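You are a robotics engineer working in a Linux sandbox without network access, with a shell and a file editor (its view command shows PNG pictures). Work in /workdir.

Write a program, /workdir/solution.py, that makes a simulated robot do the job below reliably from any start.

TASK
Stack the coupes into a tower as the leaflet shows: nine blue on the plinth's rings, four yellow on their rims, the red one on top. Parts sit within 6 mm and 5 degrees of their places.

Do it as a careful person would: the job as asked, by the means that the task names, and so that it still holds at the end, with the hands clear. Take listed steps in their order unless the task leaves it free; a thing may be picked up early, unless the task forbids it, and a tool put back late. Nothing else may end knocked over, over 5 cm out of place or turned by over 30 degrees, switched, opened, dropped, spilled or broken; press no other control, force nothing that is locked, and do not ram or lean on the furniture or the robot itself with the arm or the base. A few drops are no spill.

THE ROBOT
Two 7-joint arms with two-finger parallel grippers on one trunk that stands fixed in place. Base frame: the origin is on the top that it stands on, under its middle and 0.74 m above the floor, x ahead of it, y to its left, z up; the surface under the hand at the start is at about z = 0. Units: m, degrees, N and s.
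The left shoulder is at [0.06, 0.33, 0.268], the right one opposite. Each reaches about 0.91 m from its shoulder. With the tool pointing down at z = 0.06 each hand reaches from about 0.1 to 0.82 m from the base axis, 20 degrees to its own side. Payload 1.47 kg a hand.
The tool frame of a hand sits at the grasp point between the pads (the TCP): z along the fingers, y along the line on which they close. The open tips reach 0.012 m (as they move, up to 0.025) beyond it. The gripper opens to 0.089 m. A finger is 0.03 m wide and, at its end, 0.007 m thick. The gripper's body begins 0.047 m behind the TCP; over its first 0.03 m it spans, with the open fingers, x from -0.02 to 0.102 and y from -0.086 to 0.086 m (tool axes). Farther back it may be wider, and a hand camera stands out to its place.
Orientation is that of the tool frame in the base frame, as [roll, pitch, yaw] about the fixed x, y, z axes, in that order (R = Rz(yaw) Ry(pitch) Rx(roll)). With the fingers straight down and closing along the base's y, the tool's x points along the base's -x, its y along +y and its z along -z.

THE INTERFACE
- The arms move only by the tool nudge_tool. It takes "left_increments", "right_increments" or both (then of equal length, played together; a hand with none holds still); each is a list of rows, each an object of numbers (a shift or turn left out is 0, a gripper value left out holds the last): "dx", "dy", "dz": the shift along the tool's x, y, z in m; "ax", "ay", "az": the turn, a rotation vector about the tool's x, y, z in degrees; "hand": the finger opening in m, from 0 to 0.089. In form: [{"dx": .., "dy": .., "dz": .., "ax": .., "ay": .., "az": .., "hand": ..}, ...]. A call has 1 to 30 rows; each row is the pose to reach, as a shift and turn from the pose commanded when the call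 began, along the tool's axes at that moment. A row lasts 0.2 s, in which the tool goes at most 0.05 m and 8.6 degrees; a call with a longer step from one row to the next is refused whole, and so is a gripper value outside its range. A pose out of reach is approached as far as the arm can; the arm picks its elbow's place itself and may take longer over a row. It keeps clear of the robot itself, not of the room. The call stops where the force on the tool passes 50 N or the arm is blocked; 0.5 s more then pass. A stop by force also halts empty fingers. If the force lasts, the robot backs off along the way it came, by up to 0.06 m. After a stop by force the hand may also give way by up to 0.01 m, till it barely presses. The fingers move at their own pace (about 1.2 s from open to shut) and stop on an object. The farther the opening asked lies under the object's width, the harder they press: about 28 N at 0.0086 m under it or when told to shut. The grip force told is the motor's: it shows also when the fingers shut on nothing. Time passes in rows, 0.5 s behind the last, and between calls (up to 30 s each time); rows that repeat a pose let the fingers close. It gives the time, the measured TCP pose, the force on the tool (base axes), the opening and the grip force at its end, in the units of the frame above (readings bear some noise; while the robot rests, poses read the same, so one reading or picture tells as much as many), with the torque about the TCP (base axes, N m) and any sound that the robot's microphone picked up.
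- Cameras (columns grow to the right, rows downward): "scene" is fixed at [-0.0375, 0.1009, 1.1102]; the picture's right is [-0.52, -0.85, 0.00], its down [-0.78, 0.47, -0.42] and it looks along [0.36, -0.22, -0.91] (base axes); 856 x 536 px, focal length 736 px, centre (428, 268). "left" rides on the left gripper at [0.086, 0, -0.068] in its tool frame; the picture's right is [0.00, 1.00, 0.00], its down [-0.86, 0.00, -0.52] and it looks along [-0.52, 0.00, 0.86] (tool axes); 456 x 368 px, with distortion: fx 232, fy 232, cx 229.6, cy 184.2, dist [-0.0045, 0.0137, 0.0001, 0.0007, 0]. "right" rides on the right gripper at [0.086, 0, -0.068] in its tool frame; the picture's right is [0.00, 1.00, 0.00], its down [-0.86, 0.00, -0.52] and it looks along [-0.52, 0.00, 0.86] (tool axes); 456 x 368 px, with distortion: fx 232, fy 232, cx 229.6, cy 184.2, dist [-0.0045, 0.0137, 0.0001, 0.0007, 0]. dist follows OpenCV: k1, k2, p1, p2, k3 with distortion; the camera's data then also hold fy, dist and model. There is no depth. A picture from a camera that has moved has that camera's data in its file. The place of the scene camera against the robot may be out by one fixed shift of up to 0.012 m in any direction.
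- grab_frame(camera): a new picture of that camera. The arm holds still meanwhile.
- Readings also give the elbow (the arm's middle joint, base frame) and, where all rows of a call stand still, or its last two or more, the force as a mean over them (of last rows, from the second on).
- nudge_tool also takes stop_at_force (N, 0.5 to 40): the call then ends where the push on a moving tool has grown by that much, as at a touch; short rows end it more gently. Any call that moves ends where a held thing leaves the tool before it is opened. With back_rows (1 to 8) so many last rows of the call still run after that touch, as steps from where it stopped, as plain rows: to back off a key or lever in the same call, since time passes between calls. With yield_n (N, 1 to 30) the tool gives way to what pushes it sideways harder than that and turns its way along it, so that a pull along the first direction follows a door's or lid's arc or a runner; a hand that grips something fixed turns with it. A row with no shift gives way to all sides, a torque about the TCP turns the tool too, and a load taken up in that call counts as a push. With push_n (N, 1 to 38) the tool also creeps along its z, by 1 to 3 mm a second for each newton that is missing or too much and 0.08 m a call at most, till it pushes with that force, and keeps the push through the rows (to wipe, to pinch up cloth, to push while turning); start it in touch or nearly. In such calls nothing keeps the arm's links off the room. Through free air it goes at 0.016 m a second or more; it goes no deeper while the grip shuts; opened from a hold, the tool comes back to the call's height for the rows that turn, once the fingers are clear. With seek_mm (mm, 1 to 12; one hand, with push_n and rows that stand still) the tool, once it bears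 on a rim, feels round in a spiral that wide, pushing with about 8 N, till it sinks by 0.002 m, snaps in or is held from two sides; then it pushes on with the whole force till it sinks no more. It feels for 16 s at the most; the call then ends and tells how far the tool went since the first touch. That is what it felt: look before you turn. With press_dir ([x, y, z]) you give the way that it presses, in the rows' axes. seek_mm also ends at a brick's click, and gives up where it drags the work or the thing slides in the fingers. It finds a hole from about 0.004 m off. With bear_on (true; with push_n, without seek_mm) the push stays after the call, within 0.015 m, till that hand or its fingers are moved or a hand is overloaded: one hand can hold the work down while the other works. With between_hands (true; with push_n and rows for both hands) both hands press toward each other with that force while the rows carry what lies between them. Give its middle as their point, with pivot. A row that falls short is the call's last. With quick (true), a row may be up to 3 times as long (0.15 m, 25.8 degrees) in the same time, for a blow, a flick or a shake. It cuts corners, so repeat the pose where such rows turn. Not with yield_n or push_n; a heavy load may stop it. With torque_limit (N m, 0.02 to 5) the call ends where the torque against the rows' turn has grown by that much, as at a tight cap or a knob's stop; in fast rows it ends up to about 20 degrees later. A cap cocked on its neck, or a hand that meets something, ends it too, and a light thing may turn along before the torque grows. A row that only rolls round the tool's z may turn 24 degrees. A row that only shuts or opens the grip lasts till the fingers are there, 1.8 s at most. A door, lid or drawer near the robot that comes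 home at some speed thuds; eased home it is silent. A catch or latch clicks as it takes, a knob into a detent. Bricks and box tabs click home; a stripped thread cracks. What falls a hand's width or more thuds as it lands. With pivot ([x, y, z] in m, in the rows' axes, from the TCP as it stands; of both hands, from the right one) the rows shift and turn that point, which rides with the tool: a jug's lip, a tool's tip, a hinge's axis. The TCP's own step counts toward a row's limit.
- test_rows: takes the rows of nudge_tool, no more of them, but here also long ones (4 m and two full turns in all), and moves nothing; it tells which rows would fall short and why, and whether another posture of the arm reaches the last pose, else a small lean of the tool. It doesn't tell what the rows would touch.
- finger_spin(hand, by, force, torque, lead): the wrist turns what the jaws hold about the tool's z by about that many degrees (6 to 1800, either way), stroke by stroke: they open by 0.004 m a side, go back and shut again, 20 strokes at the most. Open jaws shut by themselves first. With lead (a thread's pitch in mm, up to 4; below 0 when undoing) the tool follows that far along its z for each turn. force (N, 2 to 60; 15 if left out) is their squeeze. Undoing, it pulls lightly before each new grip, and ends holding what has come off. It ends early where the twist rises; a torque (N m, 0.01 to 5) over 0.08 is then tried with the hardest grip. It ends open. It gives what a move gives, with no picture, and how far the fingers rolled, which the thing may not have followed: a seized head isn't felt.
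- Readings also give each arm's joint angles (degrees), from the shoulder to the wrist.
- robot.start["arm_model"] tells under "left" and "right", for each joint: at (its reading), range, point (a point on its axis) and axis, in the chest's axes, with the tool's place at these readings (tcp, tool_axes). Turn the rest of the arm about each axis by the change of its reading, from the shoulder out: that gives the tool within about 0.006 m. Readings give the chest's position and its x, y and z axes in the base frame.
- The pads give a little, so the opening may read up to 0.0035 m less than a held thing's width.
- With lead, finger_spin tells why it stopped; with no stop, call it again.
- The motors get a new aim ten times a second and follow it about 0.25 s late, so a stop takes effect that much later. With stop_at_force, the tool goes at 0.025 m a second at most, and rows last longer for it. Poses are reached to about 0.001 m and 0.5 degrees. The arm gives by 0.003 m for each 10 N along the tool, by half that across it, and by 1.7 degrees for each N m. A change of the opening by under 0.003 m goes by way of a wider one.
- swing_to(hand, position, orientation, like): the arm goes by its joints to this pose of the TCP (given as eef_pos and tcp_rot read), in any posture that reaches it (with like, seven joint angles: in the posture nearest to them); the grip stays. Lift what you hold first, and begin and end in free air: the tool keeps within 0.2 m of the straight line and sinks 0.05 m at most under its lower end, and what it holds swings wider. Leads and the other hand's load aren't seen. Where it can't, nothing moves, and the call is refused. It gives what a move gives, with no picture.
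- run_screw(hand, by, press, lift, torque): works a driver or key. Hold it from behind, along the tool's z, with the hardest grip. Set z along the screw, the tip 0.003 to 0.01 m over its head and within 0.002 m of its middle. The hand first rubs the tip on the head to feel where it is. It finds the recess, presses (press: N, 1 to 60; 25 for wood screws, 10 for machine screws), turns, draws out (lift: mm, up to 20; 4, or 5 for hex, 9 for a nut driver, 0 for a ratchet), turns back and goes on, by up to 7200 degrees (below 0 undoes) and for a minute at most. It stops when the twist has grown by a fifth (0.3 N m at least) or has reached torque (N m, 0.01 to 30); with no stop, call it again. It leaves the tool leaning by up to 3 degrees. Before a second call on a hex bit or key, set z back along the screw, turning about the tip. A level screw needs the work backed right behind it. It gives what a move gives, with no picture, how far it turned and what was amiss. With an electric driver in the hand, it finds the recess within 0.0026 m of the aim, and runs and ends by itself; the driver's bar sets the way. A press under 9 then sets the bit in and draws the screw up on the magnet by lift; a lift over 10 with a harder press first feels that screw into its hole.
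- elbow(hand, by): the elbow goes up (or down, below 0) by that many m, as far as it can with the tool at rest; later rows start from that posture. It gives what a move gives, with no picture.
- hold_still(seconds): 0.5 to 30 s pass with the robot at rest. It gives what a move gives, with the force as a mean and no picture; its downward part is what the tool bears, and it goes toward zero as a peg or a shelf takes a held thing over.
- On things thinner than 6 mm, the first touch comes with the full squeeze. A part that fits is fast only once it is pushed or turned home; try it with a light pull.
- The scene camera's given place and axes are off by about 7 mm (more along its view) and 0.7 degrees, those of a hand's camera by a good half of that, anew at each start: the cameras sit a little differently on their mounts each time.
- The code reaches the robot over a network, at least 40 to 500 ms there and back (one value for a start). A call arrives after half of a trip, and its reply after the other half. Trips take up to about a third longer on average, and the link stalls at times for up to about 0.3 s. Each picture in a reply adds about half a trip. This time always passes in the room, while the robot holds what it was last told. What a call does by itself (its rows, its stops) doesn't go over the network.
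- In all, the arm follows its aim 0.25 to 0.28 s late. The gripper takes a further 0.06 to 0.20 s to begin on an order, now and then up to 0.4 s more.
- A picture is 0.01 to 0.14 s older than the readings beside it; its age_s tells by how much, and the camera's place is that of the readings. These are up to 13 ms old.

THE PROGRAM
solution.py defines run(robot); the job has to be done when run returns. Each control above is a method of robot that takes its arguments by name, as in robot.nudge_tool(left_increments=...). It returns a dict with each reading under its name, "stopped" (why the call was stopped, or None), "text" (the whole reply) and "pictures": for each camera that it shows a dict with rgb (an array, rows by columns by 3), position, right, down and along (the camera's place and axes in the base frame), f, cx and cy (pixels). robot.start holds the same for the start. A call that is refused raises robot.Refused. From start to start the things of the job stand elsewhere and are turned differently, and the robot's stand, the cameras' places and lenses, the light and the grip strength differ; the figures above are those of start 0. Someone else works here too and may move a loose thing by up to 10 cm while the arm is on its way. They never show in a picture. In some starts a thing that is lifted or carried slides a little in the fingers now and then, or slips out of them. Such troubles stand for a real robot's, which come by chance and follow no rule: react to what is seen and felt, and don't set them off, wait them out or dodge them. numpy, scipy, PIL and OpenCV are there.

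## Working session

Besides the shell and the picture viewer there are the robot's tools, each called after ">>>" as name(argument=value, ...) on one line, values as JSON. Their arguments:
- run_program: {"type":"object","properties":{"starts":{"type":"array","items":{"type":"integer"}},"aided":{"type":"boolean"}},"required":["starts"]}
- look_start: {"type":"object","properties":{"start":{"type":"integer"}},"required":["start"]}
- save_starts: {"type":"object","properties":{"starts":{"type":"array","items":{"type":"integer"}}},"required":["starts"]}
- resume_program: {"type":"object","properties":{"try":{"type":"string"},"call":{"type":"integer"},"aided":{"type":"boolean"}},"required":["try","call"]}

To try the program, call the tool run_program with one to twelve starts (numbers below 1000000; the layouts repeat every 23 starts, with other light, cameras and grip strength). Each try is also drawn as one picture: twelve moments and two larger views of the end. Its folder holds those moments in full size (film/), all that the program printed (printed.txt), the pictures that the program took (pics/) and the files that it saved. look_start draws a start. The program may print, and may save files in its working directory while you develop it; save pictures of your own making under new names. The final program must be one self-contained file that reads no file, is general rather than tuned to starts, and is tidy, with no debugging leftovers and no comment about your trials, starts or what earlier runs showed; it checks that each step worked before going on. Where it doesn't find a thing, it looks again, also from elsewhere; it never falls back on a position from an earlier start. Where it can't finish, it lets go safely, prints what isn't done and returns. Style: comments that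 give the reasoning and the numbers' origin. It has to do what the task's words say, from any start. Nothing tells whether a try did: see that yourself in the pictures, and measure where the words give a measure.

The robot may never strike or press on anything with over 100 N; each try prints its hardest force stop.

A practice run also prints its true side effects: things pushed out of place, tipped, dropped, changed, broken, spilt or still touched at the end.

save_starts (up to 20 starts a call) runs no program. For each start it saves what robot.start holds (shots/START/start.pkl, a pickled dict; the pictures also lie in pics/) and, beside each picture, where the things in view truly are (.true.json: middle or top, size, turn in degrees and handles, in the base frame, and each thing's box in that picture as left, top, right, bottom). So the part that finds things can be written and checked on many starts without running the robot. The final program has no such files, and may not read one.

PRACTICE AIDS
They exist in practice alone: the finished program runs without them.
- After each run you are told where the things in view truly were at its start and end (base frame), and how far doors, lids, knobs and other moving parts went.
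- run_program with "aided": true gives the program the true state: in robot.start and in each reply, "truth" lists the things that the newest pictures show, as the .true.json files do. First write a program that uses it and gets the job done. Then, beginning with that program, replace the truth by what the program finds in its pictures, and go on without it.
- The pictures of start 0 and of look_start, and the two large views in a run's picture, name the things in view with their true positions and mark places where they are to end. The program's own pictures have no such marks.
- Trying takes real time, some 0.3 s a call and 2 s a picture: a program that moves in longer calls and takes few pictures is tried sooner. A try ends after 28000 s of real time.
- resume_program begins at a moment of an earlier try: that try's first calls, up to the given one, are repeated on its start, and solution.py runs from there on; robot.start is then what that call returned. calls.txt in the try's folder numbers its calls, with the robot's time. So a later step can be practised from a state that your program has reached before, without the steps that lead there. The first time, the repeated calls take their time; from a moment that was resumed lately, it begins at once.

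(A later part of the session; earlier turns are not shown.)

```bash
cd /workdir/dev; cat p3_scene.py
```

```text
# ---------------------------------------------------------------- what is known of the scene

COUNTS = {"blue": 9, "yellow": 4, "red": 1}
CLOSE_ENOUGH = 0.0035   # of the 6 mm allowed; the rest is left for the error of measuring it


class Slot:
    """A place in the tower, by its level and its cell in pitches from the plinth's middle."""

    def __init__(self, colour, level, cell):
        self.colour, self.level, self.cell = colour, level, np.array(cell, float)
        self.coupe = None

    def __str__(self):
        return f"{self.colour} at {self.cell.tolist()}"


class Scene:
    """What the cameras have shown: plinth, leaflet, the tower so far and the loose coupes."""

    def __init__(self, robot, arms):
        self.robot = robot
        pictures = robot.start["pictures"]
        self.white = {camera: white_of(picture["rgb"]) for camera, picture in pictures.items()}
        self.mounts = {camera: np.zeros(6) for camera in pictures}
        self.first_views = [self.view(arm, pictures) for arm in (None, *arms)]
        self.leaflet = search_leaflet(self.first_views)[1]
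        self.plinth = None
        self.slots = ([Slot("blue", 0, cell) for cell in RINGS]
                      + [Slot("yellow", 1, cell / 2) for cell in RINGS if cell.all()] + [Slot("red", 2, (0, 0))])
        self.loose = []

    def coupes(self, but=None):
        return [coupe for coupe in self.loose + [slot.coupe for slot in self.slots] if coupe and coupe is not but]

    def missing(self):
        seen = [coupe.colour for coupe in self.coupes()]
        return [colour for colour, count in COUNTS.items() if seen.count(colour) < count]

    def gaps(self):
        return [slot for slot in self.slots if not slot.coupe]

    def sole_of(self, slot):
        return at_height(on_plinth(self.plinth, slot.cell), PLINTH_TOP + slot.level * HEIGHT)

    def off_plinth(self, places):
        """How far these places lie outside the plinth's edge."""
        return np.abs(turned(places[..., :2] - self.plinth[:2], -self.plinth[2])).max(-1) - PLINTH_HALF

    def points(self, coupes):
        """Points all over these coupes and the leaflet."""
        return np.concatenate([coupe.shell() for coupe in coupes] + [leaflet_sheet(self.leaflet, 0.012, margin=0.01)])

    # ------------------------------------------------------------ looking

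    def view(self, arm, pictures):
        camera = arm.side if arm else "scene"
        view = View(camera, pictures[camera], self.white[camera], self.mounts[camera])
        if arm:
            view = view.without(hand_corners(arm.pose, arm.read("finger_gap"))[:2])
            # The finger links and the housing fill the picture's lower edge.
            view.clear[int(0.82 * len(view.clear)):] = 0
        return view

    def look(self, arm=None):
        """A new view from this arm's hand, or from the scene camera."""
        return self.view(arm, self.robot.grab_frame(camera=arm.side if arm else "scene")["pictures"])

    def apart(self, view, coupe):
        """The view less the places where known coupes of the same colour would blur an outline."""
        return view.without([part for other in self.coupes(but=coupe) if other.colour == coupe.colour
                             and np.linalg.norm(other.sole - coupe.sole) > 0.03 for part in other.parts()])

    def unexplained(self, view):
        """The view less the leaflet and the known coupes."""
        return view.without([leaflet_sheet(self.leaflet, 0.05, margin=0.01)]
                            + [part for coupe in self.coupes() for part in coupe.parts(margin=0.003)])

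    def resting(self, view, coupe, reaches=(0.008, 0.004, 0.002)):
        """Fit a coupe that rests at a known height and tilt: (coupe, share of agreeing outline)."""
        spin = coupe.axes.apply([0, 0, 10.0], inverse=True)[:2]
        return fit_coupe([self.apart(view, coupe)], coupe, (*STANDING, (0, 0, 0, *spin)), reaches)

    def note_coupes(self, view):
        """Bring the list of coupes that stand on the table up to date with a view."""
        for coupe in list(self.loose):
            coloured, visible = coverage(view.without([part for other in self.coupes(but=coupe)
                                                       for part in other.parts()]), coupe)
            # In the scene camera's view an arm may hide it.
            if view.camera != "scene" and visible > 0.7 and coloured < 0.3:
                dbg("  gone", coupe.colour, coupe.sole.round(3))  #D
                self.loose.remove(coupe)
        for coupe, share in standing_coupes(view):
            behind = turned(coupe.sole[:2] - self.leaflet[:2], -self.leaflet[2])
            if share < 0.55 or self.off_plinth(coupe.sole) < 0 or (behind[0] > -0.02 and abs(behind[1]) < 0.22):
                continue
            known = [other for other in self.loose if np.linalg.norm(other.along(0.04) - coupe.along(0.04)) < 0.045]
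            if known and (view.camera == "scene" or known[0].fallen):
                continue
            if not known: dbg("  new", coupe.colour, coupe.sole.round(3), view.camera, round(share, 2))  #D
            self.loose = [other for other in self.loose if other not in known] + [coupe]

    def note_strays(self, views):
        """Add the missing coupes that have fallen over or stand on the plinth, as two views show."""
        for colour in self.missing():
            coupe = stray_coupe([self.unexplained(view) for view in views], colour)
            if coupe and not coupe.fallen:
                z = min((0, PLINTH_TOP, PLINTH_TOP + HEIGHT, PLINTH_TOP + 2 * HEIGHT), key=lambda z: abs(z - coupe.sole[2]))
                coupe = Coupe(colour, at_height(coupe.along(0.06)[:2], z))
            if coupe:
                dbg("  stray", colour, coupe.along(0.039).round(4), round(coupe.tilt), round(heading(coupe.axis)))  #D
                self.loose.append(coupe)

    def hints(self, view):
        """Places on the table that patches of a missing colour point to."""
        view = self.unexplained(view)
        for colour in self.missing():
            patches = cv2.medianBlur(np.uint8(view.tint[colour] * view.clear > 0.5), 5)
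            thickness = cv2.distanceTransform(patches, cv2.DIST_L2, 3)
            if thickness.max() > 3:
                row, column = np.unravel_index(thickness.argmax(), thickness.shape)
                yield view.on_plane(np.array([[column, row]], float), BOWL_RADIUS)[0]


# ---------------------------------------------------------------- getting about

OVER = 0.025                       # room under a travelling hand or foot; a coupe may slide down a little
LOW = PLINTH_TOP + HEIGHT + OVER   # so this is the least height at which either travels
WALLS = 0.61                       # the room's walls stand at least this far to each side of the plinth
SWIVELS = (0, -25, 25, -50, 50)    # of the elbow, as the third joint's angle

# A way's steps are legs and, between them, swivels of the elbow or None.
Way = namedtuple("Way", "steps angles")


class Pilot:
    """Finds and follows ways that keep an arm off the robot itself, the room and the things.

    Where rows would lead an arm into the robot, it swings its elbow aside with no regard
    for the walls. So every way is first tried on the model.
    """

    def __init__(self, arms, scene):
        self.arms, self.scene = arms, scene
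        self.homes, self.at_home, self.strains = {}, set(), {}

    def other(self, arm):
        return self.arms[arm is self.arms[0]]

    def beside(self, arm, parked):
        """The balls of the pole and of the other arm, as it stands or as it would when parked."""
        other = self.other(arm)
        return np.vstack([POLE, other.bulk(self.homes[other][1] if parked and other in self.homes else other.angles)])

    def spare(self, arm, pose, angles, beside):
        """What is left over the margins to the robot itself, the room and the joints' ends."""
        balls, corners = arm.bulk(angles), hand_corners(pose).reshape(-1, 3)
        robot = min(between(balls[SWINGING], beside) - 0.008, between(balls[WRIST], balls[TRUNK]) - 0.006,
                    clearance(pose, np.vstack([beside, balls[TRUNK]])) - 0.003)
        # The plinth stands within 0.2 of the robot's middle, which has to do till it is found.
        middle, half = (0.0, WALLS - 0.2) if self.scene.plinth is None else (self.scene.plinth[1], WALLS)
        x, y, z, radius = (np.vstack([balls[SWINGING], at_height(corners, 0)]) - (self.scene.leaflet[0], middle, 0, 0)).T
        # There is a wall on the right, one behind the leaflet, and on the left a cabinet
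        # beside the table's far half.
        room = (np.min([half + y, 0.19 - x, np.maximum(half - y, (-0.30 - x) * (radius > 0) - (radius == 0))], 0) - radius).min()
        return np.array([robot, min(room, (z - radius).min() * 10 - 0.02), (arm.slack(angles) - 4) / 500])

    def strain(self, arm, pose):
        """A cost for holding a pose: 0 if that is easy, infinite if the arm can't."""
        key = (arm.side, *pose.round(3))
        if key not in self.strains:
            self.strains[key], beside = np.inf, self.beside(arm, parked=True)
            for swivel in SWIVELS:
                angles = arm.posture(pose, swivel)
                if angles is None and swivel == 0:
                    break
                if angles is not None and (spare := self.spare(arm, pose, angles, beside)).min() > 0:
                    self.strains[key] = np.maximum(1 - spare / 0.03, 0).sum() + abs(swivel) / 50
                    break
        return self.strains[key]

    def find_homes(self):
        """Give each arm the resting pose and angles that leave the most room round the plinth."""
        for arm in self.arms:
            options = []
            for angle, reach, swivel in product(range(-20, 101, 10), (0.30, 0.36, 0.42), SWIVELS):
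                pose = arm.pose_at(at_height(arm.base + reach * unit(angle * arm.outward), 0.36))
                angles = arm.posture(pose, swivel)
                if angles is not None and self.spare(arm, pose, angles, POLE).min() > 0.015:
                    balls = arm.bulk(angles)
                    gaps = np.linalg.norm(balls[:, :2] - self.scene.plinth[:2], axis=1) - balls[:, 3]
                    options.append((np.exp(-gaps / 0.1).sum() * (1 + abs(swivel) / 150), pose, angles))
            if options:
                self.homes[arm] = min(options, key=lambda option: option[0])[1:]
                dbg("home", arm.side, *(v.round(2) for v in self.homes[arm]))  #D

    def crossing(self, arm, start, goal, coupes, loaded, higher, beside):
        """Poses from over the start to over the goal, round what is too tall to pass over."""
        under = max(hand_depth(start), hand_depth(goal), (HEIGHT - 0.006) * loaded)
        floor = max(LOW + under, min(start[2], goal[2])) + higher

        def height(place):
            """Each end's own height holds till hand and load are clear of what stands there."""
            return max(floor, *(end[2] - max(np.linalg.norm(place[:2] - end[:2]) - 0.18, 0) for end in (start, goal)))

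        first, last = backed(start, height(start)), backed(goal, height(goal))
        sheet = leaflet_sheet(self.scene.leaflet, 0.04)
        tops = np.array([coupe.along(HEIGHT) for coupe in coupes]).reshape(-1, 3)
        # An arm can't fold close to its base, and the hand sweeps 0.11 round its TCP.
        zones = [([arm.base], 0.30, 60), (beside, 0.25, 60), (sheet[sheet[:, 2] > floor - under - OVER], 0.08, 200),
                 (sheet[sheet[:, 2] > floor], 0.14, 200), (tops[tops[:, 2] + 0.01 > floor - under], 0.15, 200)]
        if loaded:
            # Should the load slip, it had better not land on another coupe.
            zones += [(tops, 0.09, 4), (tops[tops[:, 2] > HEIGHT + 0.005], 0.11, 10)]
        places = route(first, last, zones)
        share = np.append(0, np.cumsum(np.linalg.norm(np.diff(places, axis=0), axis=1) + 1e-9))
        share /= share[-1]
        poses = first + share[:, None] * (last - first)
        poses[1:-1, :3] = np.reshape([(*place, height(place)) for place in places[1:-1]], (-1, 3))
        # The wrist's own twist changes evenly, so it never passes its end stop.
        poses[:, 5] = arm.bearing(poses) + arm.twist(first) + share * (arm.twist(last) - arm.twist(first))
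        return poses

    def course(self, arm, pose, angles, swivel, legs, beside, points):
        """The angles after a swivel (or None) and some legs; None if the arm has no room."""
        def spare():
            return np.append(self.spare(arm, pose, angles, beside), between(arm.bulk(angles)[SWINGING], points) - 0.015)

        stations = [] if swivel is None else [(pose, angle) for angle in np.linspace(angles[2], swivel, 6)[1:]]
        stations += [(row, None) for run in rows_of(pose, legs) for row in run]
        # A way out of a tight spot may be as tight as the spot, but not get tight again.
        least = np.minimum(spare() - 0.003, 0)
        for pose, angle in stations:
            angles = arm.solve(pose, angles, angle)
            if angles is None or ((left := spare()) < least).any():
                self.why = ("reach" if angles is None else left.round(3), pose.round(2))  #D
                return None
            least = np.clip(left - 0.006, least, 0)
        return angles

    @staticmethod
    def room(pose, points, load, start):
        """The least distance between these points and the hand or the load that it took up at start."""
        return min(clearance(pose, points), carried(load, start, pose).clearance(points) if load else 1.0)

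    def plan(self, arm, start, angles, goal, coupes, load=None, then=(), parked=False):
        """A way between two poses, past these coupes, that lets the legs `then` follow; or None."""
        points, beside = self.scene.points(coupes), self.beside(arm, parked)
        for higher in (0, 0.07, 0.15):
            across = self.crossing(arm, start, goal, coupes, bool(load), higher, beside)
            rooms = [min(self.room(pose, points, load, start) for pose in run)
                     for run in rows_of(start, [across[0], across, goal, *then])]
            if rooms[0] < min(self.room(start, points, load, start), 0.001) or min(rooms[1:]) < 0.001:
                self.why = ("things", np.round(rooms, 3))  #D
                continue
            way = Way([], angles)
            for pose, legs in ((start, [across[0]]), (across[0], [across]), (across[-1], [goal, *then])):
                # Rows leave the elbow a little further out each time round; the tool strays
                # some millimetres while that is undone.
                swivels = [None, *SWIVELS] if abs(way.angles[2]) < 40 else [0, None, *SWIVELS[1:]]
                for swivel in swivels if self.room(pose, points, load, start) > 0.02 else [None]:
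                    after = self.course(arm, pose, way.angles, swivel, legs, beside, points[::7])
                    if after is not None:
                        way = Way(way.steps + [swivel, legs[0]], after)
                        break
                else:
                    break
            else:
                return way
        return None

    def passable(self, arm, legs):
        """Whether the arm and its load get along these legs from where they are."""
        points = self.scene.points(self.scene.coupes())
        return (all(self.room(pose, points, arm.held, arm.pose) > 0.0005 for run in rows_of(arm.pose, legs) for pose in run)
                and self.course(arm, arm.pose, arm.angles, None, legs, self.beside(arm, False), points[::7]) is not None)

    def follow(self, arm, steps):
        """Go along a way's steps, with the legs between two swivels in one move."""
        self.at_home.discard(arm)
        legs = []
        for step in [*(step for step in steps if step is not None), None]:
            if np.ndim(step):
                if np.abs((step - (np.vstack(legs)[-1] if legs else arm.pose)) / (1, 1, 1, 500, 500, 500)).max() > 0.001:
                    legs.append(step)
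                continue
            if legs and not arm.can_follow(legs):
                raise Trouble(f"the {arm.side} arm would fall short")
            arm.move(*legs, step=0.04 if arm.load else 0.048, gap=None if arm.load else OPEN)
            legs = []
            if step is not None:
                arm.swivel_to(step)

    def travel(self, arm, pose):
        """Take the empty hand to a pose, if there is a way."""
        way = self.plan(arm, arm.pose, arm.angles, pose, self.scene.coupes())
        if way:
            self.follow(arm, way.steps)
        else: dbg("   no way", arm.side, pose.round(2), *self.why)  #D
        return bool(way)

    def park(self, arm):
        """Take an arm home, if there is a way; returns whether it is there."""
        if arm in self.homes and arm not in self.at_home and self.travel(arm, self.homes[arm][0]):
            swivel, points = self.homes[arm][1][2], self.scene.points([])
            if self.course(arm, arm.pose, arm.angles, swivel, [], self.beside(arm, False), points[::7]) is not None:
                arm.swivel_to(swivel)
            self.at_home.add(arm)
        return arm in self.at_home

    def make_way_for(self, arm):
        """Park the other arm; if this one is in its way, this one goes home first."""
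        if not self.park(self.other(arm)) and not arm.load and self.park(arm):
            self.park(self.other(arm))

    def go(self, arm, pose):
        """Take the empty hand to a pose with the other arm out of the way, if it can get there."""
        if self.strain(arm, pose) == np.inf:
            return False
        self.make_way_for(arm)
        return self.travel(arm, pose)
```

```bash
cd /workdir/dev; cat p4_job.py
```

```text
# ---------------------------------------------------------------- choosing the next move

GRIP_HEIGHT = HEIGHT - 0.010   # there the pads cover the bowl's straight wall
CRAMPED = 0.215                # nearer to its own base than this, an arm can't point straight down
PITCHES = (0, 20, -20, 32, -32, 44, -44, -55)   # further down, the camera would meet the table

Move = namedtuple("Move", "arm coupe pick put sole slot")


def grip_pose(coupe, pitch, yaw):
    """The tool round a bowl, 5 mm toward the camera and so away from the neighbours in the tower."""
    pose = np.array([*coupe.along(GRIP_HEIGHT), 180.0, pitch, yaw])
    return shifted(pose, axes_of(pose).apply((0.005, 0, -0.004)))


def upright_at(pose, coupe, sole):
    """The tool pose that stands the coupe, held as it is at `pose`, upright on `sole`."""
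    turn = Rotation.align_vectors([0, 0, 1.0], coupe.axis)[0]
    angles = (turn * axes_of(pose)).as_euler("xyz", degrees=True)
    return np.concatenate([sole + turn.apply(pose[:3] - coupe.sole), pose[3:] + wrap(angles - pose[3:])])


def over(pick):
    """The pose from which a coupe gets a last look, with the whole hand over the rims."""
    return backed(pick, max(LOW + hand_depth(pick), pick[2] + 0.06))


def alike(move, other):
    return (move.arm is other.arm and np.linalg.norm(move.pick[:3] - other.pick[:3]) < 0.02
            and np.abs(move.pick[4:] - other.pick[4:]).sum() < 25
            and np.linalg.norm(move.sole - other.sole) < 0.05 and abs(move.put[5] - other.put[5]) < 30)


class Planner:
    """Chooses which arm takes which coupe where, and with what grip."""

    def __init__(self, arms, scene, pilot):
        self.arms, self.scene, self.pilot = arms, scene, pilot
        self.failed, self.spots_used = [], []
        # Bowls stand 6 mm apart, too close for a finger. So each level grows from one corner
        # along a diagonal, with the fingers across it and the camera ahead, where it sees the
        # foot on bare slate. Take the diagonal that suits the arms best.
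        fronts = [cell for cell in RINGS if cell.all()]
        tables = [self.slot_costs(front) for front in fronts]
        scores = [table.min(0).sum() + 0.1 * table.sum() + abs(wrap(scene.plinth[2] + heading(front))) / 45
                  for front, table in zip(fronts, tables)]
        self.front, costs = fronts[np.argmin(scores)], tables[np.argmin(scores)]
        self.can_fill = {arm: {slot for slot, cost in zip(scene.slots, row) if cost < 20} for arm, row in zip(arms, costs)}
        dbg("front", self.front, np.round(scores, 1), "\n", costs.round(1))  #D

    def slot_costs(self, front):
        """[arm, slot]: the cost of the best put if the tower grows toward this corner, 20 if there is none."""
        self.front, costs = front, []
        for slot in self.scene.slots:
            coupe = Coupe(slot.colour, self.scene.sole_of(slot))
            points = self.scene.points([Coupe(other.colour, self.scene.sole_of(other)) for other in self.scene.slots
                                        if self.precedes(other, slot)])
            costs.append([min([cost for cost, _ in self.slot_puts(arm, coupe, grip_pose(coupe, 0, 0), slot, points)], default=20)
                          for arm in self.arms])
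        return np.transpose(costs)

    def precedes(self, slot, other):
        return slot.level < other.level or (slot.level == other.level and slot is not other
                                            and ((other.cell - slot.cell) * self.front >= 0).all())

    def next_slots(self):
        gaps = self.scene.gaps()
        return [slot for slot in gaps if not any(self.precedes(other, slot) for other in gaps)]

    @property
    def ahead(self):
        return self.scene.plinth[2] + heading(self.front)

    def entry(self, move):
        """The pose in which the coupe is measured before it goes in: up a little, and ahead."""
        return shifted(move.put, (*(0.02 * unit(self.ahead) * bool(move.slot)), OVER))

    # ------------------------------------------------------------ grips

    def ranked(self, arm, poses, points):
        """(cost, pose) of those poses that the arm can hold with its hand off these points."""
        points = points[np.linalg.norm(points[:, :2] - poses[0][:2], axis=1) < 0.3]
        for pose in poses:
            # The wrist ends at 175 degrees, and near that the elbow swings wide.
            if abs(arm.twist(pose)) < 140 and (room := clearance(pose, points)) > 0.002 and self.pilot.strain(arm, pose) < np.inf:
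                yield 0.005 / min(room, 0.02) + self.pilot.strain(arm, pose), pose

    def picks(self, arm, coupe, pitch, points):
        bearing = arm.bearing(coupe.sole)
        if coupe.fallen:
            # The fingers must close square to its axis.
            twists = wrap(heading(coupe.axis) + np.array([0, 180]) - bearing)
        elif self.scene.off_plinth(coupe.sole) < 0:
            twists = wrap(self.ahead + np.arange(0, 360, 15) - bearing)
        else:
            twists = np.arange(-135, 136, 15)
        return self.ranked(arm, [grip_pose(coupe, pitch, bearing + twist) for twist in twists], points)

    def puts(self, arm, coupe, pick, sole, twists, points):
        pose = upright_at(pick, coupe, sole)
        return self.ranked(arm, [np.array([*(sole[:2] + turned(pose[:2] - sole[:2], yaw - pose[5])), *pose[2:5], yaw])
                                 for yaw in arm.bearing(sole) + np.asarray(twists)], points)

    def slot_puts(self, arm, coupe, pick, slot, points):
        sole = self.scene.sole_of(slot)
        twists = wrap(self.ahead - arm.bearing(sole) + np.array([0, -20, 20, -40, 40, -60, 60, 180]))
        return [(cost + abs(wrap(pose[5] - self.ahead)) / 30, pose) for cost, pose in self.puts(arm, coupe, pick, sole, twists, points)]

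    def grasps(self, arm, coupe, pitches, points):
        """Lists of (cost, pose) picks; those in one list all hold the coupe in the same way."""
        if arm.load:
            yield [(0.0, arm.pose)]
            return
        for pitch in pitches:
            picks = list(self.picks(arm, coupe, pitch, points))
            if coupe.fallen:
                # Standing it up turns the hand by its tilt, which must leave the hand above it.
                yield from ([pick] for pick in picks if axes_of(pick[1]).apply([0, 0, -1.0]) @ coupe.axis > 0.3)
            elif picks:
                yield picks

    def pairings(self, arm, coupe, picks, puts):
        """A few unlike combinations of (cost, pose) picks and (cost, pose, sole, slot) puts."""
        options = [(pick_cost + put_cost + (abs(arm.twist(pick) - arm.twist(put)) + abs(arm.twist(pick) - arm.twist(arm.pose))) / 300,
                    Move(arm, coupe, pick, put, sole, slot)) for pick_cost, pick in picks for put_cost, put, sole, slot in puts]
        tried = []
        for _, move in sorted(options, key=lambda option: option[0]):
            if len(tried) < 4 and not any(alike(move, other) for other in tried + self.failed):
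                tried.append(move)
                yield move

    # ------------------------------------------------------------ moves

    def into_tower(self, coupes, arms, pitches=(0,)):
        """Moves that bring one of these coupes straight into the tower, best first."""
        slots = self.next_slots()

        def effort(pair):
            """Near coupes first, with the nearer arm and few changes of arm. An arm that can
            fill only some slots goes first, lest its coupes have to be handed over."""
            arm, coupe = pair
            return (np.linalg.norm(coupe.sole[:2] - self.scene.plinth[:2]) + 0.4 * (arm in self.pilot.at_home)
                    + 3 * max(arm.reach(coupe.sole) - self.pilot.other(arm).reach(coupe.sole), 0)
                    - any(slot.colour == coupe.colour and slot not in self.can_fill[arm] for slot in self.scene.gaps()))

        for arm, coupe in sorted(product(arms, coupes), key=effort):
            if coupe.colour == slots[0].colour and not coupe.fallen:
                points = self.scene.points(self.scene.coupes(but=coupe))
                for picks in self.grasps(arm, coupe, pitches, points):
                    # The slots nearest the arm's base are best left to the other arm.
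                    yield from self.pairings(arm, coupe, picks, [
                        (cost - arm.reach(pose), pose, self.scene.sole_of(slot), slot)
                        for slot in slots for cost, pose in self.slot_puts(arm, coupe, picks[0][1], slot, points)])

    def free_spots(self, arm, coupe, taker, shunned):
        """Soles on the bare table, nearest first, where the taker can grip a coupe from above."""
        scene, spots = self.scene, table_grid(0.03).reshape(-1, 2)
        good = ((scene.off_plinth(spots) > 0.06) & (np.abs(spots[:, 1] - scene.plinth[1]) < WALLS - 0.14)
                & (spots[:, 0] > 0.12) & (spots[:, 0] < scene.leaflet[0] - 0.06)
                & (np.maximum(arm.reach(spots), taker.reach(spots)) < 0.68)
                & (np.min([each.reach(spots) for each in self.arms], 0) > CRAMPED + 0.03))
        for place, room in ([(other.along(0.04), 0.085 + 0.04 * other.fallen) for other in scene.coupes(but=coupe)]
                            + [(place, 0.17) for place in shunned] + [(place, 0.02) for place in self.spots_used]):
            good &= np.linalg.norm(spots - place[:2], axis=1) > room
        points, chosen = scene.points(scene.coupes(but=coupe)), []
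        for spot in sorted(at_height(spots[good], 0), key=lambda spot: np.linalg.norm(spot - coupe.sole)):
            if all(np.linalg.norm(spot - other) > 0.05 for other in chosen):
                chosen.append(spot)
                if any(self.picks(taker, Coupe(coupe.colour, spot), 0, points)):
                    yield spot

    def aside(self, coupe, arms, shunned=()):
        """Moves that stand a coupe on the table, where an arm that can build with it can get it."""
        points = self.scene.points(self.scene.coupes(but=coupe))
        slots = ([slot for slot in self.next_slots() if slot.colour == coupe.colour]
                 or [slot for slot in self.scene.gaps() if slot.colour == coupe.colour])
        for arm in sorted(arms, key=lambda arm: arm.reach(coupe.sole)):
            for taker in sorted((arm, self.pilot.other(arm)), key=lambda taker: -len(self.can_fill[taker] & set(slots))):
                spots = None
                for picks in self.grasps(arm, coupe, PITCHES, points):
                    if spots is None:
                        spots = list(islice(self.free_spots(arm, coupe, taker, shunned), 12))
                    yield from self.pairings(arm, coupe, picks, [
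                        (cost + 4 * np.linalg.norm(spot - coupe.sole), pose, spot, None) for spot in spots
                        for cost, pose in self.puts(arm, coupe, picks[0][1], spot, np.arange(-135, 136, 45), points)])

    def awkward(self, coupe):
        """Whether a coupe has fallen, is on the plinth, or can't be gripped from straight above."""
        points = self.scene.points(self.scene.coupes(but=coupe))
        return (coupe.fallen or self.scene.off_plinth(coupe.sole) < 0.02
                or not any(any(self.picks(arm, coupe, 0, points)) for arm in sorted(self.arms, key=lambda arm: arm.reach(coupe.sole))))

    def clearing(self, place, spared, shunned):
        """Moves that take away the loose coupes round a place, but for the spared ones."""
        near = sorted((coupe for coupe in self.scene.loose if coupe not in spared and np.linalg.norm(coupe.sole[:2] - place[:2]) < 0.16),
                      key=lambda coupe: np.linalg.norm(coupe.sole - place))
        yield from self.into_tower(near, self.arms)
        for coupe in near:
            yield from self.aside(coupe, self.arms, shunned)

    def moves(self):
        """All moves that help, the most urgent first."""
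        scene = self.scene
        # The tower could later bar the way to the awkward coupes, so they come out first.
        awkward = sorted(filter(self.awkward, scene.loose), key=lambda coupe: (
            -coupe.sole[2].round(2), min(self.arms, key=lambda arm: arm.reach(coupe.sole)) in self.pilot.at_home))
        shunned = [coupe.sole for coupe in awkward]
        for arm in self.arms:
            if arm.load:
                yield from self.into_tower([arm.held], [arm])
                yield from self.aside(arm.held, [arm], shunned)
                return
        for coupe in awkward:
            yield from self.into_tower([coupe], self.arms)
            yield from self.aside(coupe, self.arms, [other.sole for other in awkward if other is not coupe])
        for coupe in awkward:
            yield from self.clearing(coupe.sole, awkward, shunned)
        yield from self.into_tower(scene.loose, self.arms)
        wanted = [coupe for coupe in scene.loose if coupe.colour == self.next_slots()[0].colour]
        if any(self.can_fill[arm] & set(self.next_slots()) for arm in self.arms):
            # No arm that can fill the slot gets to a coupe for it: hand one over.
            for coupe in sorted(wanted, key=lambda coupe: -np.linalg.norm(coupe.sole[:2] - scene.plinth[:2])):
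                if not any(np.linalg.norm(coupe.sole - spot) < 0.01 for spot in self.spots_used[-1:]):
                    yield from self.aside(coupe, self.arms, shunned)
        yield from self.into_tower(wanted, self.arms, PITCHES[1:5])
        for slot in self.next_slots():
            yield from self.clearing(scene.sole_of(slot), [], [scene.sole_of(slot)])

    def ways(self, move, parked):
        """The ways to the coupe and on to its place, if the arm can also get home from there."""
        arm, plan, others = move.arm, self.pilot.plan, self.scene.coupes(but=move.coupe)
        fetch = (Way([], arm.angles) if arm.load else
                 plan(arm, arm.pose, arm.angles, over(move.pick), others + [move.coupe], then=[move.pick], parked=parked))
        carry = fetch and plan(arm, move.pick, fetch.angles, self.entry(move), others, move.coupe, [move.put], parked)
        if carry and (arm not in self.pilot.homes or plan(arm, move.put, carry.angles, self.pilot.homes[arm][0],
                                                          others + [Coupe(move.coupe.colour, move.sole)], parked=True)):
            return fetch, carry
        dbg("  no", "leave" if carry else "carry" if fetch else "fetch", arm.side, move.coupe.sole.round(3), round(arm.twist(move.pick)), round(move.pick[4]), "->", move.sole.round(3), round(arm.twist(move.put)), *self.pilot.why)  #D
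        return None

    def choose(self):
        return next((move for move in self.moves() if self.ways(move, parked=True)), None)


# ---------------------------------------------------------------- the job

class Job:
    def __init__(self, robot):
        self.robot = robot
        self.arms = [Arm(robot, "left"), Arm(robot, "right")]
        self.scene = Scene(robot, self.arms)
        self.pilot = Pilot(self.arms, self.scene)
        self.planner = None

    # ------------------------------------------------------------ finding things

    def find_plinth(self, views):
        """The plinth's rough place, from these views or else from over the table."""
        contrast, plinth = max((search_plinth(view) for view in views), key=lambda hit: hit[0])
        for (x, y), arm in product(((0.42, 0.22), (0.36, 0.10), (0.46, 0.0), (0.30, 0.05)), self.arms):
            # With all nine rings in view the contrast is 0.25 or more, with six under 0.15.
            if contrast <= 0.2 and self.pilot.travel(arm, arm.pose_at((x, y * arm.outward, 0.36))):
                contrast, plinth = max((search_plinth(self.scene.look(eye)) for eye in (arm, None)), key=lambda hit: hit[0])
        if contrast <= 0.2:
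            raise Trouble("the plinth was not found")
        return plinth

    def survey(self):
        """Find the plinth, calibrate the cameras on its rings, then find leaflet and coupes."""
        scene, views, sightings = self.scene, self.scene.first_views, []
        scene.plinth = self.find_plinth(views)
        self.pilot.find_homes()
        for arm in self.arms:
            for twist, aside in ((-100, 0.07), (0, -0.04), (100, 0.07))[::1 if arm.twist(arm.pose) < 0 else -1]:
                aside = max(aside, 0.29 - arm.reach(scene.plinth))
                place = scene.plinth[:2] + aside * unit(arm.bearing(scene.plinth))
                if any(self.pilot.go(arm, arm.pose_at(at_height(place, z), twist * share))
                       for z, share in product((0.22, 0.28), (1.0, 0.7, 0.4))):
                    views.append(scene.look(arm))
                    contrast, rough = search_plinth(views[-1])
                    rough, agreeing = follow_plinth(views[-1], rough if contrast > 0.2 else scene.plinth)
                    dbg("cal", arm.side, round(arm.twist(arm.pose)), round(contrast, 2), agreeing, rough.round(4))  #D
                    if agreeing > 60:
                        sightings.append((views[-1], rough))
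                        scene.plinth = rough
        if not sightings:
            raise Trouble("the plinth's rings were not seen well enough")
        contrast, rough = search_plinth(views[0])
        if contrast > 0.2:
            sightings.append((views[0], follow_plinth(views[0], rough)[0]))
        scene.plinth, mounts, error = calibrate(sightings)
        scene.mounts.update(mounts)
        for view in views:
            view.remount(scene.mounts[view.camera])
        scene.leaflet = search_leaflet(views)[1]
        self.pilot.strains.clear()
        for view in views:
            scene.note_coupes(view)
        dbg(f"plinth at {scene.plinth.round(4)}, rings fit to {error:.2f} mm; leaflet at {scene.leaflet.round(3)}")  #D

    def look_at(self, place):
        """Up to two views of a place from unlike sides."""
        views = []
        for arm, twist in product(sorted(self.arms, key=lambda arm: (arm.reach(place) < 0.1, arm.reach(place))),
                                  (-50, 50, 0, -110, 110)):
            # The camera looks back under the hand, so the hand goes beyond the place.
            for beyond in (0.08, 0.16, 0.24, 0.0) if len(views) < 2 else ():
                pose = np.array([*(place[:2] + beyond * unit(arm.bearing(place) + twist)), 0.27, 180, 0, arm.bearing(place) + twist])
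                if self.pilot.go(arm, pose):
                    views.append(self.scene.look(arm))
                    break
        return views

    def search(self, near=None):
        """Look for the missing coupes: near a place, wherever colour shows, and all over the table."""
        scene, views, visited = self.scene, [], []
        lookouts = [(arm, (x, scene.plinth[1] + aside * arm.outward), twist) for arm in self.arms
                    for x, aside, twist in ((0.38, 0.42, 0), (0.45, 0.28, -130 * arm.outward), (0.30, 0.08, 0), (0.48, 0.05, 0),
                                            (0.24, 0.48, 0), (0.54, 0.40, 0), (0.2, 0.0, 90 * arm.outward))]
        lookouts.sort(key=lambda lookout: lookout[0] in self.pilot.at_home)
        hints, fresh = [] if near is None else [near[:2]], [scene.look()] if scene.missing() else []
        while scene.missing():
            for view in fresh:
                scene.note_coupes(view)
            # The scene camera is too coarse, and too often behind an arm, to tell an attitude.
            views += [view for view in fresh if view.camera != "scene"]
            if len(views) > 1 and fresh:
                scene.note_strays(views[-4:])
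            hints += [hint for view in fresh for hint in scene.hints(view)]
            hints = [hint for hint in hints if all(np.linalg.norm(hint - place) > 0.1 for place in visited)]
            if not scene.missing():
                break
            if hints and len(visited) < 6:
                dbg("  hint", hints[0].round(3), scene.missing())  #D
                visited.append(hints[0])
                fresh = self.look_at(hints[0])
            elif lookouts:
                arm, place, twist = lookouts.pop(0)
                fresh = [scene.look(arm)] if self.pilot.go(arm, arm.pose_at((*place, 0.34), twist)) else []
            else:
                break

    # ------------------------------------------------------------ handling a coupe

    def fetch(self, move):
        """Go to a coupe, take a last look, and grip it; returns the way on to its place."""
        arm, scene, coupe = move.arm, self.scene, move.coupe
        if not self.pilot.go(arm, over(move.pick)):
            raise Trouble(f"the {arm.side} hand has no way to the coupe")
        view = scene.look(arm)
        seen, share = scene.resting(view, coupe, reaches=(0.014, 0.008, 0.004, 0.002))
        scene.loose.remove(coupe)
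        scene.note_coupes(view)
        if share < 0.5:
            raise Trouble(f"no {coupe.colour} coupe is at {coupe.sole.round(3)}")
        scene.loose = [other for other in scene.loose if np.linalg.norm(other.along(0.04) - seen.along(0.04)) > 0.03] + [seen]
        yaw = move.pick[5] + wrap(heading(seen.axis) - heading(coupe.axis)) * coupe.fallen
        move = move._replace(coupe=seen, pick=grip_pose(seen, move.pick[4], yaw))
        ways = self.planner.ways(move, parked=False)
        if not ways:
            raise Trouble("the coupe is not where the hand can get it as planned")
        self.pilot.follow(arm, ways[0].steps)
        if arm.feel_to(move.pick, force=4):
            raise Trouble(f"the fingers met something on their way down: {arm.reading['stopped']}")
        gap = arm.set_gap(SHUT)
        dbg("pick", arm.side, coupe.colour, seen.sole.round(4), "moved", ((seen.sole - coupe.sole) * 1000).round(1), round(share, 2), "gap", gap, arm.read("grip_force"), "twist", round(arm.twist(move.pick)), "pitch", move.pick[4], "swivels", ways[0].steps[::2], ways[1].steps[::2])  #D
        scene.loose.remove(seen)
        if not arm.holding or abs(gap - 2 * BOWL_RADIUS) > 0.005:
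            raise Trouble("the fingers did not close on a bowl")
        arm.held = seen
        return ways[1]

    def measure_held(self, arm, view, rests_at=None):
        """Update the held coupe's pose from a view; returns whether its outline was found.

        Between the pads it can slide and swing, but hardly go sideways.
        """
        guess, across = arm.held, axes_of(arm.pose).apply([0, 1.0, 0])
        if rests_at is not None:
            guess.sole[2] = rests_at
        swing = guess.axes.apply(across, inverse=True)[:2]
        freedom = np.array([(*np.cross(across, (0, 0, 0.005)), 0, 0), (*across * 0.002, 0, 0),
                            (0, 0, 0.005 if rests_at is None else 0.0003, 0, 0),
                            (0, 0, 0, *swing * 6), (0, 0, 0, -swing[1] * 0.5, swing[0] * 0.5)])
        view, best = self.scene.apart(view, guess), (guess, 0.0)
        for swung in (0, -2, 2, -4, 4):
            coupe, share = fit_coupe([view], guess.moved(swung * freedom[3]), freedom, reaches=(0.009, 0.005, 0.003, 0.002))
            if share > best[1] and np.linalg.norm(coupe.along(GRIP_HEIGHT) - guess.along(GRIP_HEIGHT)) < 0.018:
                best = (coupe, share)
            if best[1] > 0.7:
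                break
        dbg("  held", ((best[0].sole - guess.sole) * 1000).round(1), "tilt %.1f" % best[0].tilt, round(best[1], 2), "gap", arm.read("finger_gap"))  #D
        if best[1] > 0.4:
            arm.held = best[0]
        return best[1] > 0.4

    def lower(self, arm, sole):
        """Lower the held coupe, upright, till it touches down on a sole's place."""
        goal = upright_at(arm.pose, arm.held, sole)
        touched = arm.feel_to(raised(goal, 0.005), force=3) or arm.feel_to(raised(goal, -0.006), force=2, fine=0.011)
        dbg("  down", touched, ((arm.held.sole - sole) * 1000).round(1), (arm.reading["stopped"] or "")[:50])  #D
        if not arm.holding:
            raise Trouble("the coupe slipped out")
        if not touched or arm.held.sole[2] - sole[2] > 0.008:
            raise Trouble("the coupe did not touch down where it should")

    def deliver(self, move, way):
        """Carry the held coupe to its place, set it down by touch, let go and look at it."""
        arm, scene, sole = move.arm, self.scene, move.sole
        self.pilot.follow(arm, way.steps[:-1])
        if arm.feel_to(way.steps[-1], force=3):
            raise Trouble(f"the coupe met something on its way down: {arm.reading['stopped']}")
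        view = scene.look(arm)
        self.measure_held(arm, view)
        plinth, agreeing = follow_plinth(view.without(arm.held.parts()), scene.plinth)  #D
        dbg("  plinth", agreeing, ((plinth - scene.plinth) * (1000, 1000, 1)).round(1))  #D
        goal = upright_at(arm.pose, arm.held, sole)
        near = shifted(goal, (*(arm.pose - move.put)[:2] / 5, 0.009))
        if not self.pilot.passable(arm, [near, goal]):
            raise Trouble("the coupe has slid too far in the fingers to go in")
        arm.move(near, step=0.012)
        self.lower(arm, sole)
        for _ in range(2 if move.slot else 0):
            if (not self.measure_held(arm, scene.look(arm), rests_at=sole[2])
                    or (np.linalg.norm(arm.held.sole - sole) < CLOSE_ENOUGH / 2 and arm.held.tilt < 3)):
                break
            arm.move(raised(arm.pose, 0.005), raised(upright_at(arm.pose, arm.held, sole), 0.007))
            self.lower(arm, sole)
        arm.set_gap(OPEN)
        arm.held = None
        arm.move(backed(arm.pose, arm.pose[2] + 0.045), step=0.025)
        seen, share = scene.resting(scene.look(arm), Coupe(move.coupe.colour, sole))
        dbg(f"{move.slot}: off by {((seen.sole - sole) * 1000).round(1)} mm", round(share, 2), arm.side, arm.reading["t"], sole.round(4))  #D
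        if share < 0.4:
            raise Trouble("the coupe does not stand where it was let go")
        if move.slot and np.linalg.norm(seen.sole - sole) < CLOSE_ENOUGH:
            move.slot.coupe = seen
        else:
            scene.loose.append(seen)
            self.planner.spots_used.append(sole)

    def carry_out(self, move):
        if move.arm.load:
            self.pilot.make_way_for(move.arm)
            ways = self.planner.ways(move, parked=False)
            if not ways:
                raise Trouble("there is no way to set the coupe down")
        self.deliver(move, ways[1] if move.arm.load else self.fetch(move))

    def recover(self, arm):
        """After trouble: get the hand clear, and find out where the coupes are now."""
        if arm.load and arm.holding:
            arm.move(raised(arm.pose, 0.015))
            self.measure_held(arm, self.scene.look(arm))
            return
        near = arm.pose[:3]
        arm.held = None
        arm.set_gap(OPEN)
        arm.move(over(arm.pose) if arm.pose[2] < 0.28 else arm.pose, step=0.025)
        if self.scene.missing():
            # A fallen coupe rolls for about three seconds.
            self.robot.hold_still(seconds=3)
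            self.search(near)

    def build(self):
        self.survey()
        self.search()
        dbg("missing", self.scene.missing(), len(self.scene.loose))  #D
        self.planner = Planner(self.arms, self.scene, self.pilot)
        troubles = 0  #D
        for _ in range(36):
            move = self.scene.gaps() and self.planner.choose()
            if not move:
                if self.scene.gaps(): dbg("NO PLAN", [(c.colour, c.sole.round(3)) for c in self.scene.loose], [str(s) for s in self.planner.next_slots()])  #D
                break
            try:
                self.carry_out(move)
            except (Trouble, self.robot.Refused) as trouble:
                dbg("TROUBLE", trouble, move.arm.pose.round(3))  #D
                troubles += 1  #D
                if troubles > 4: break  #D
                self.planner.failed.append(move)
                self.recover(move.arm)
        arm = min(self.arms, key=lambda arm: arm in self.pilot.at_home)  #D
        if not arm.load:  #D
            for twist in (-50, 50):  #D
                for beyond in (0.10, 0.18):  #D
                    yaw = arm.bearing(self.scene.plinth) + twist  #D
                    if self.pilot.go(arm, np.array([*(self.scene.plinth[:2] + beyond * unit(yaw)), 0.33, 180, 0, yaw])):  #D
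                        self.scene.look(arm)  #D
                        break  #D
        for arm in self.arms:
            if not arm.load:
                self.pilot.park(arm)


def run(robot):
    Job(robot).build()
```

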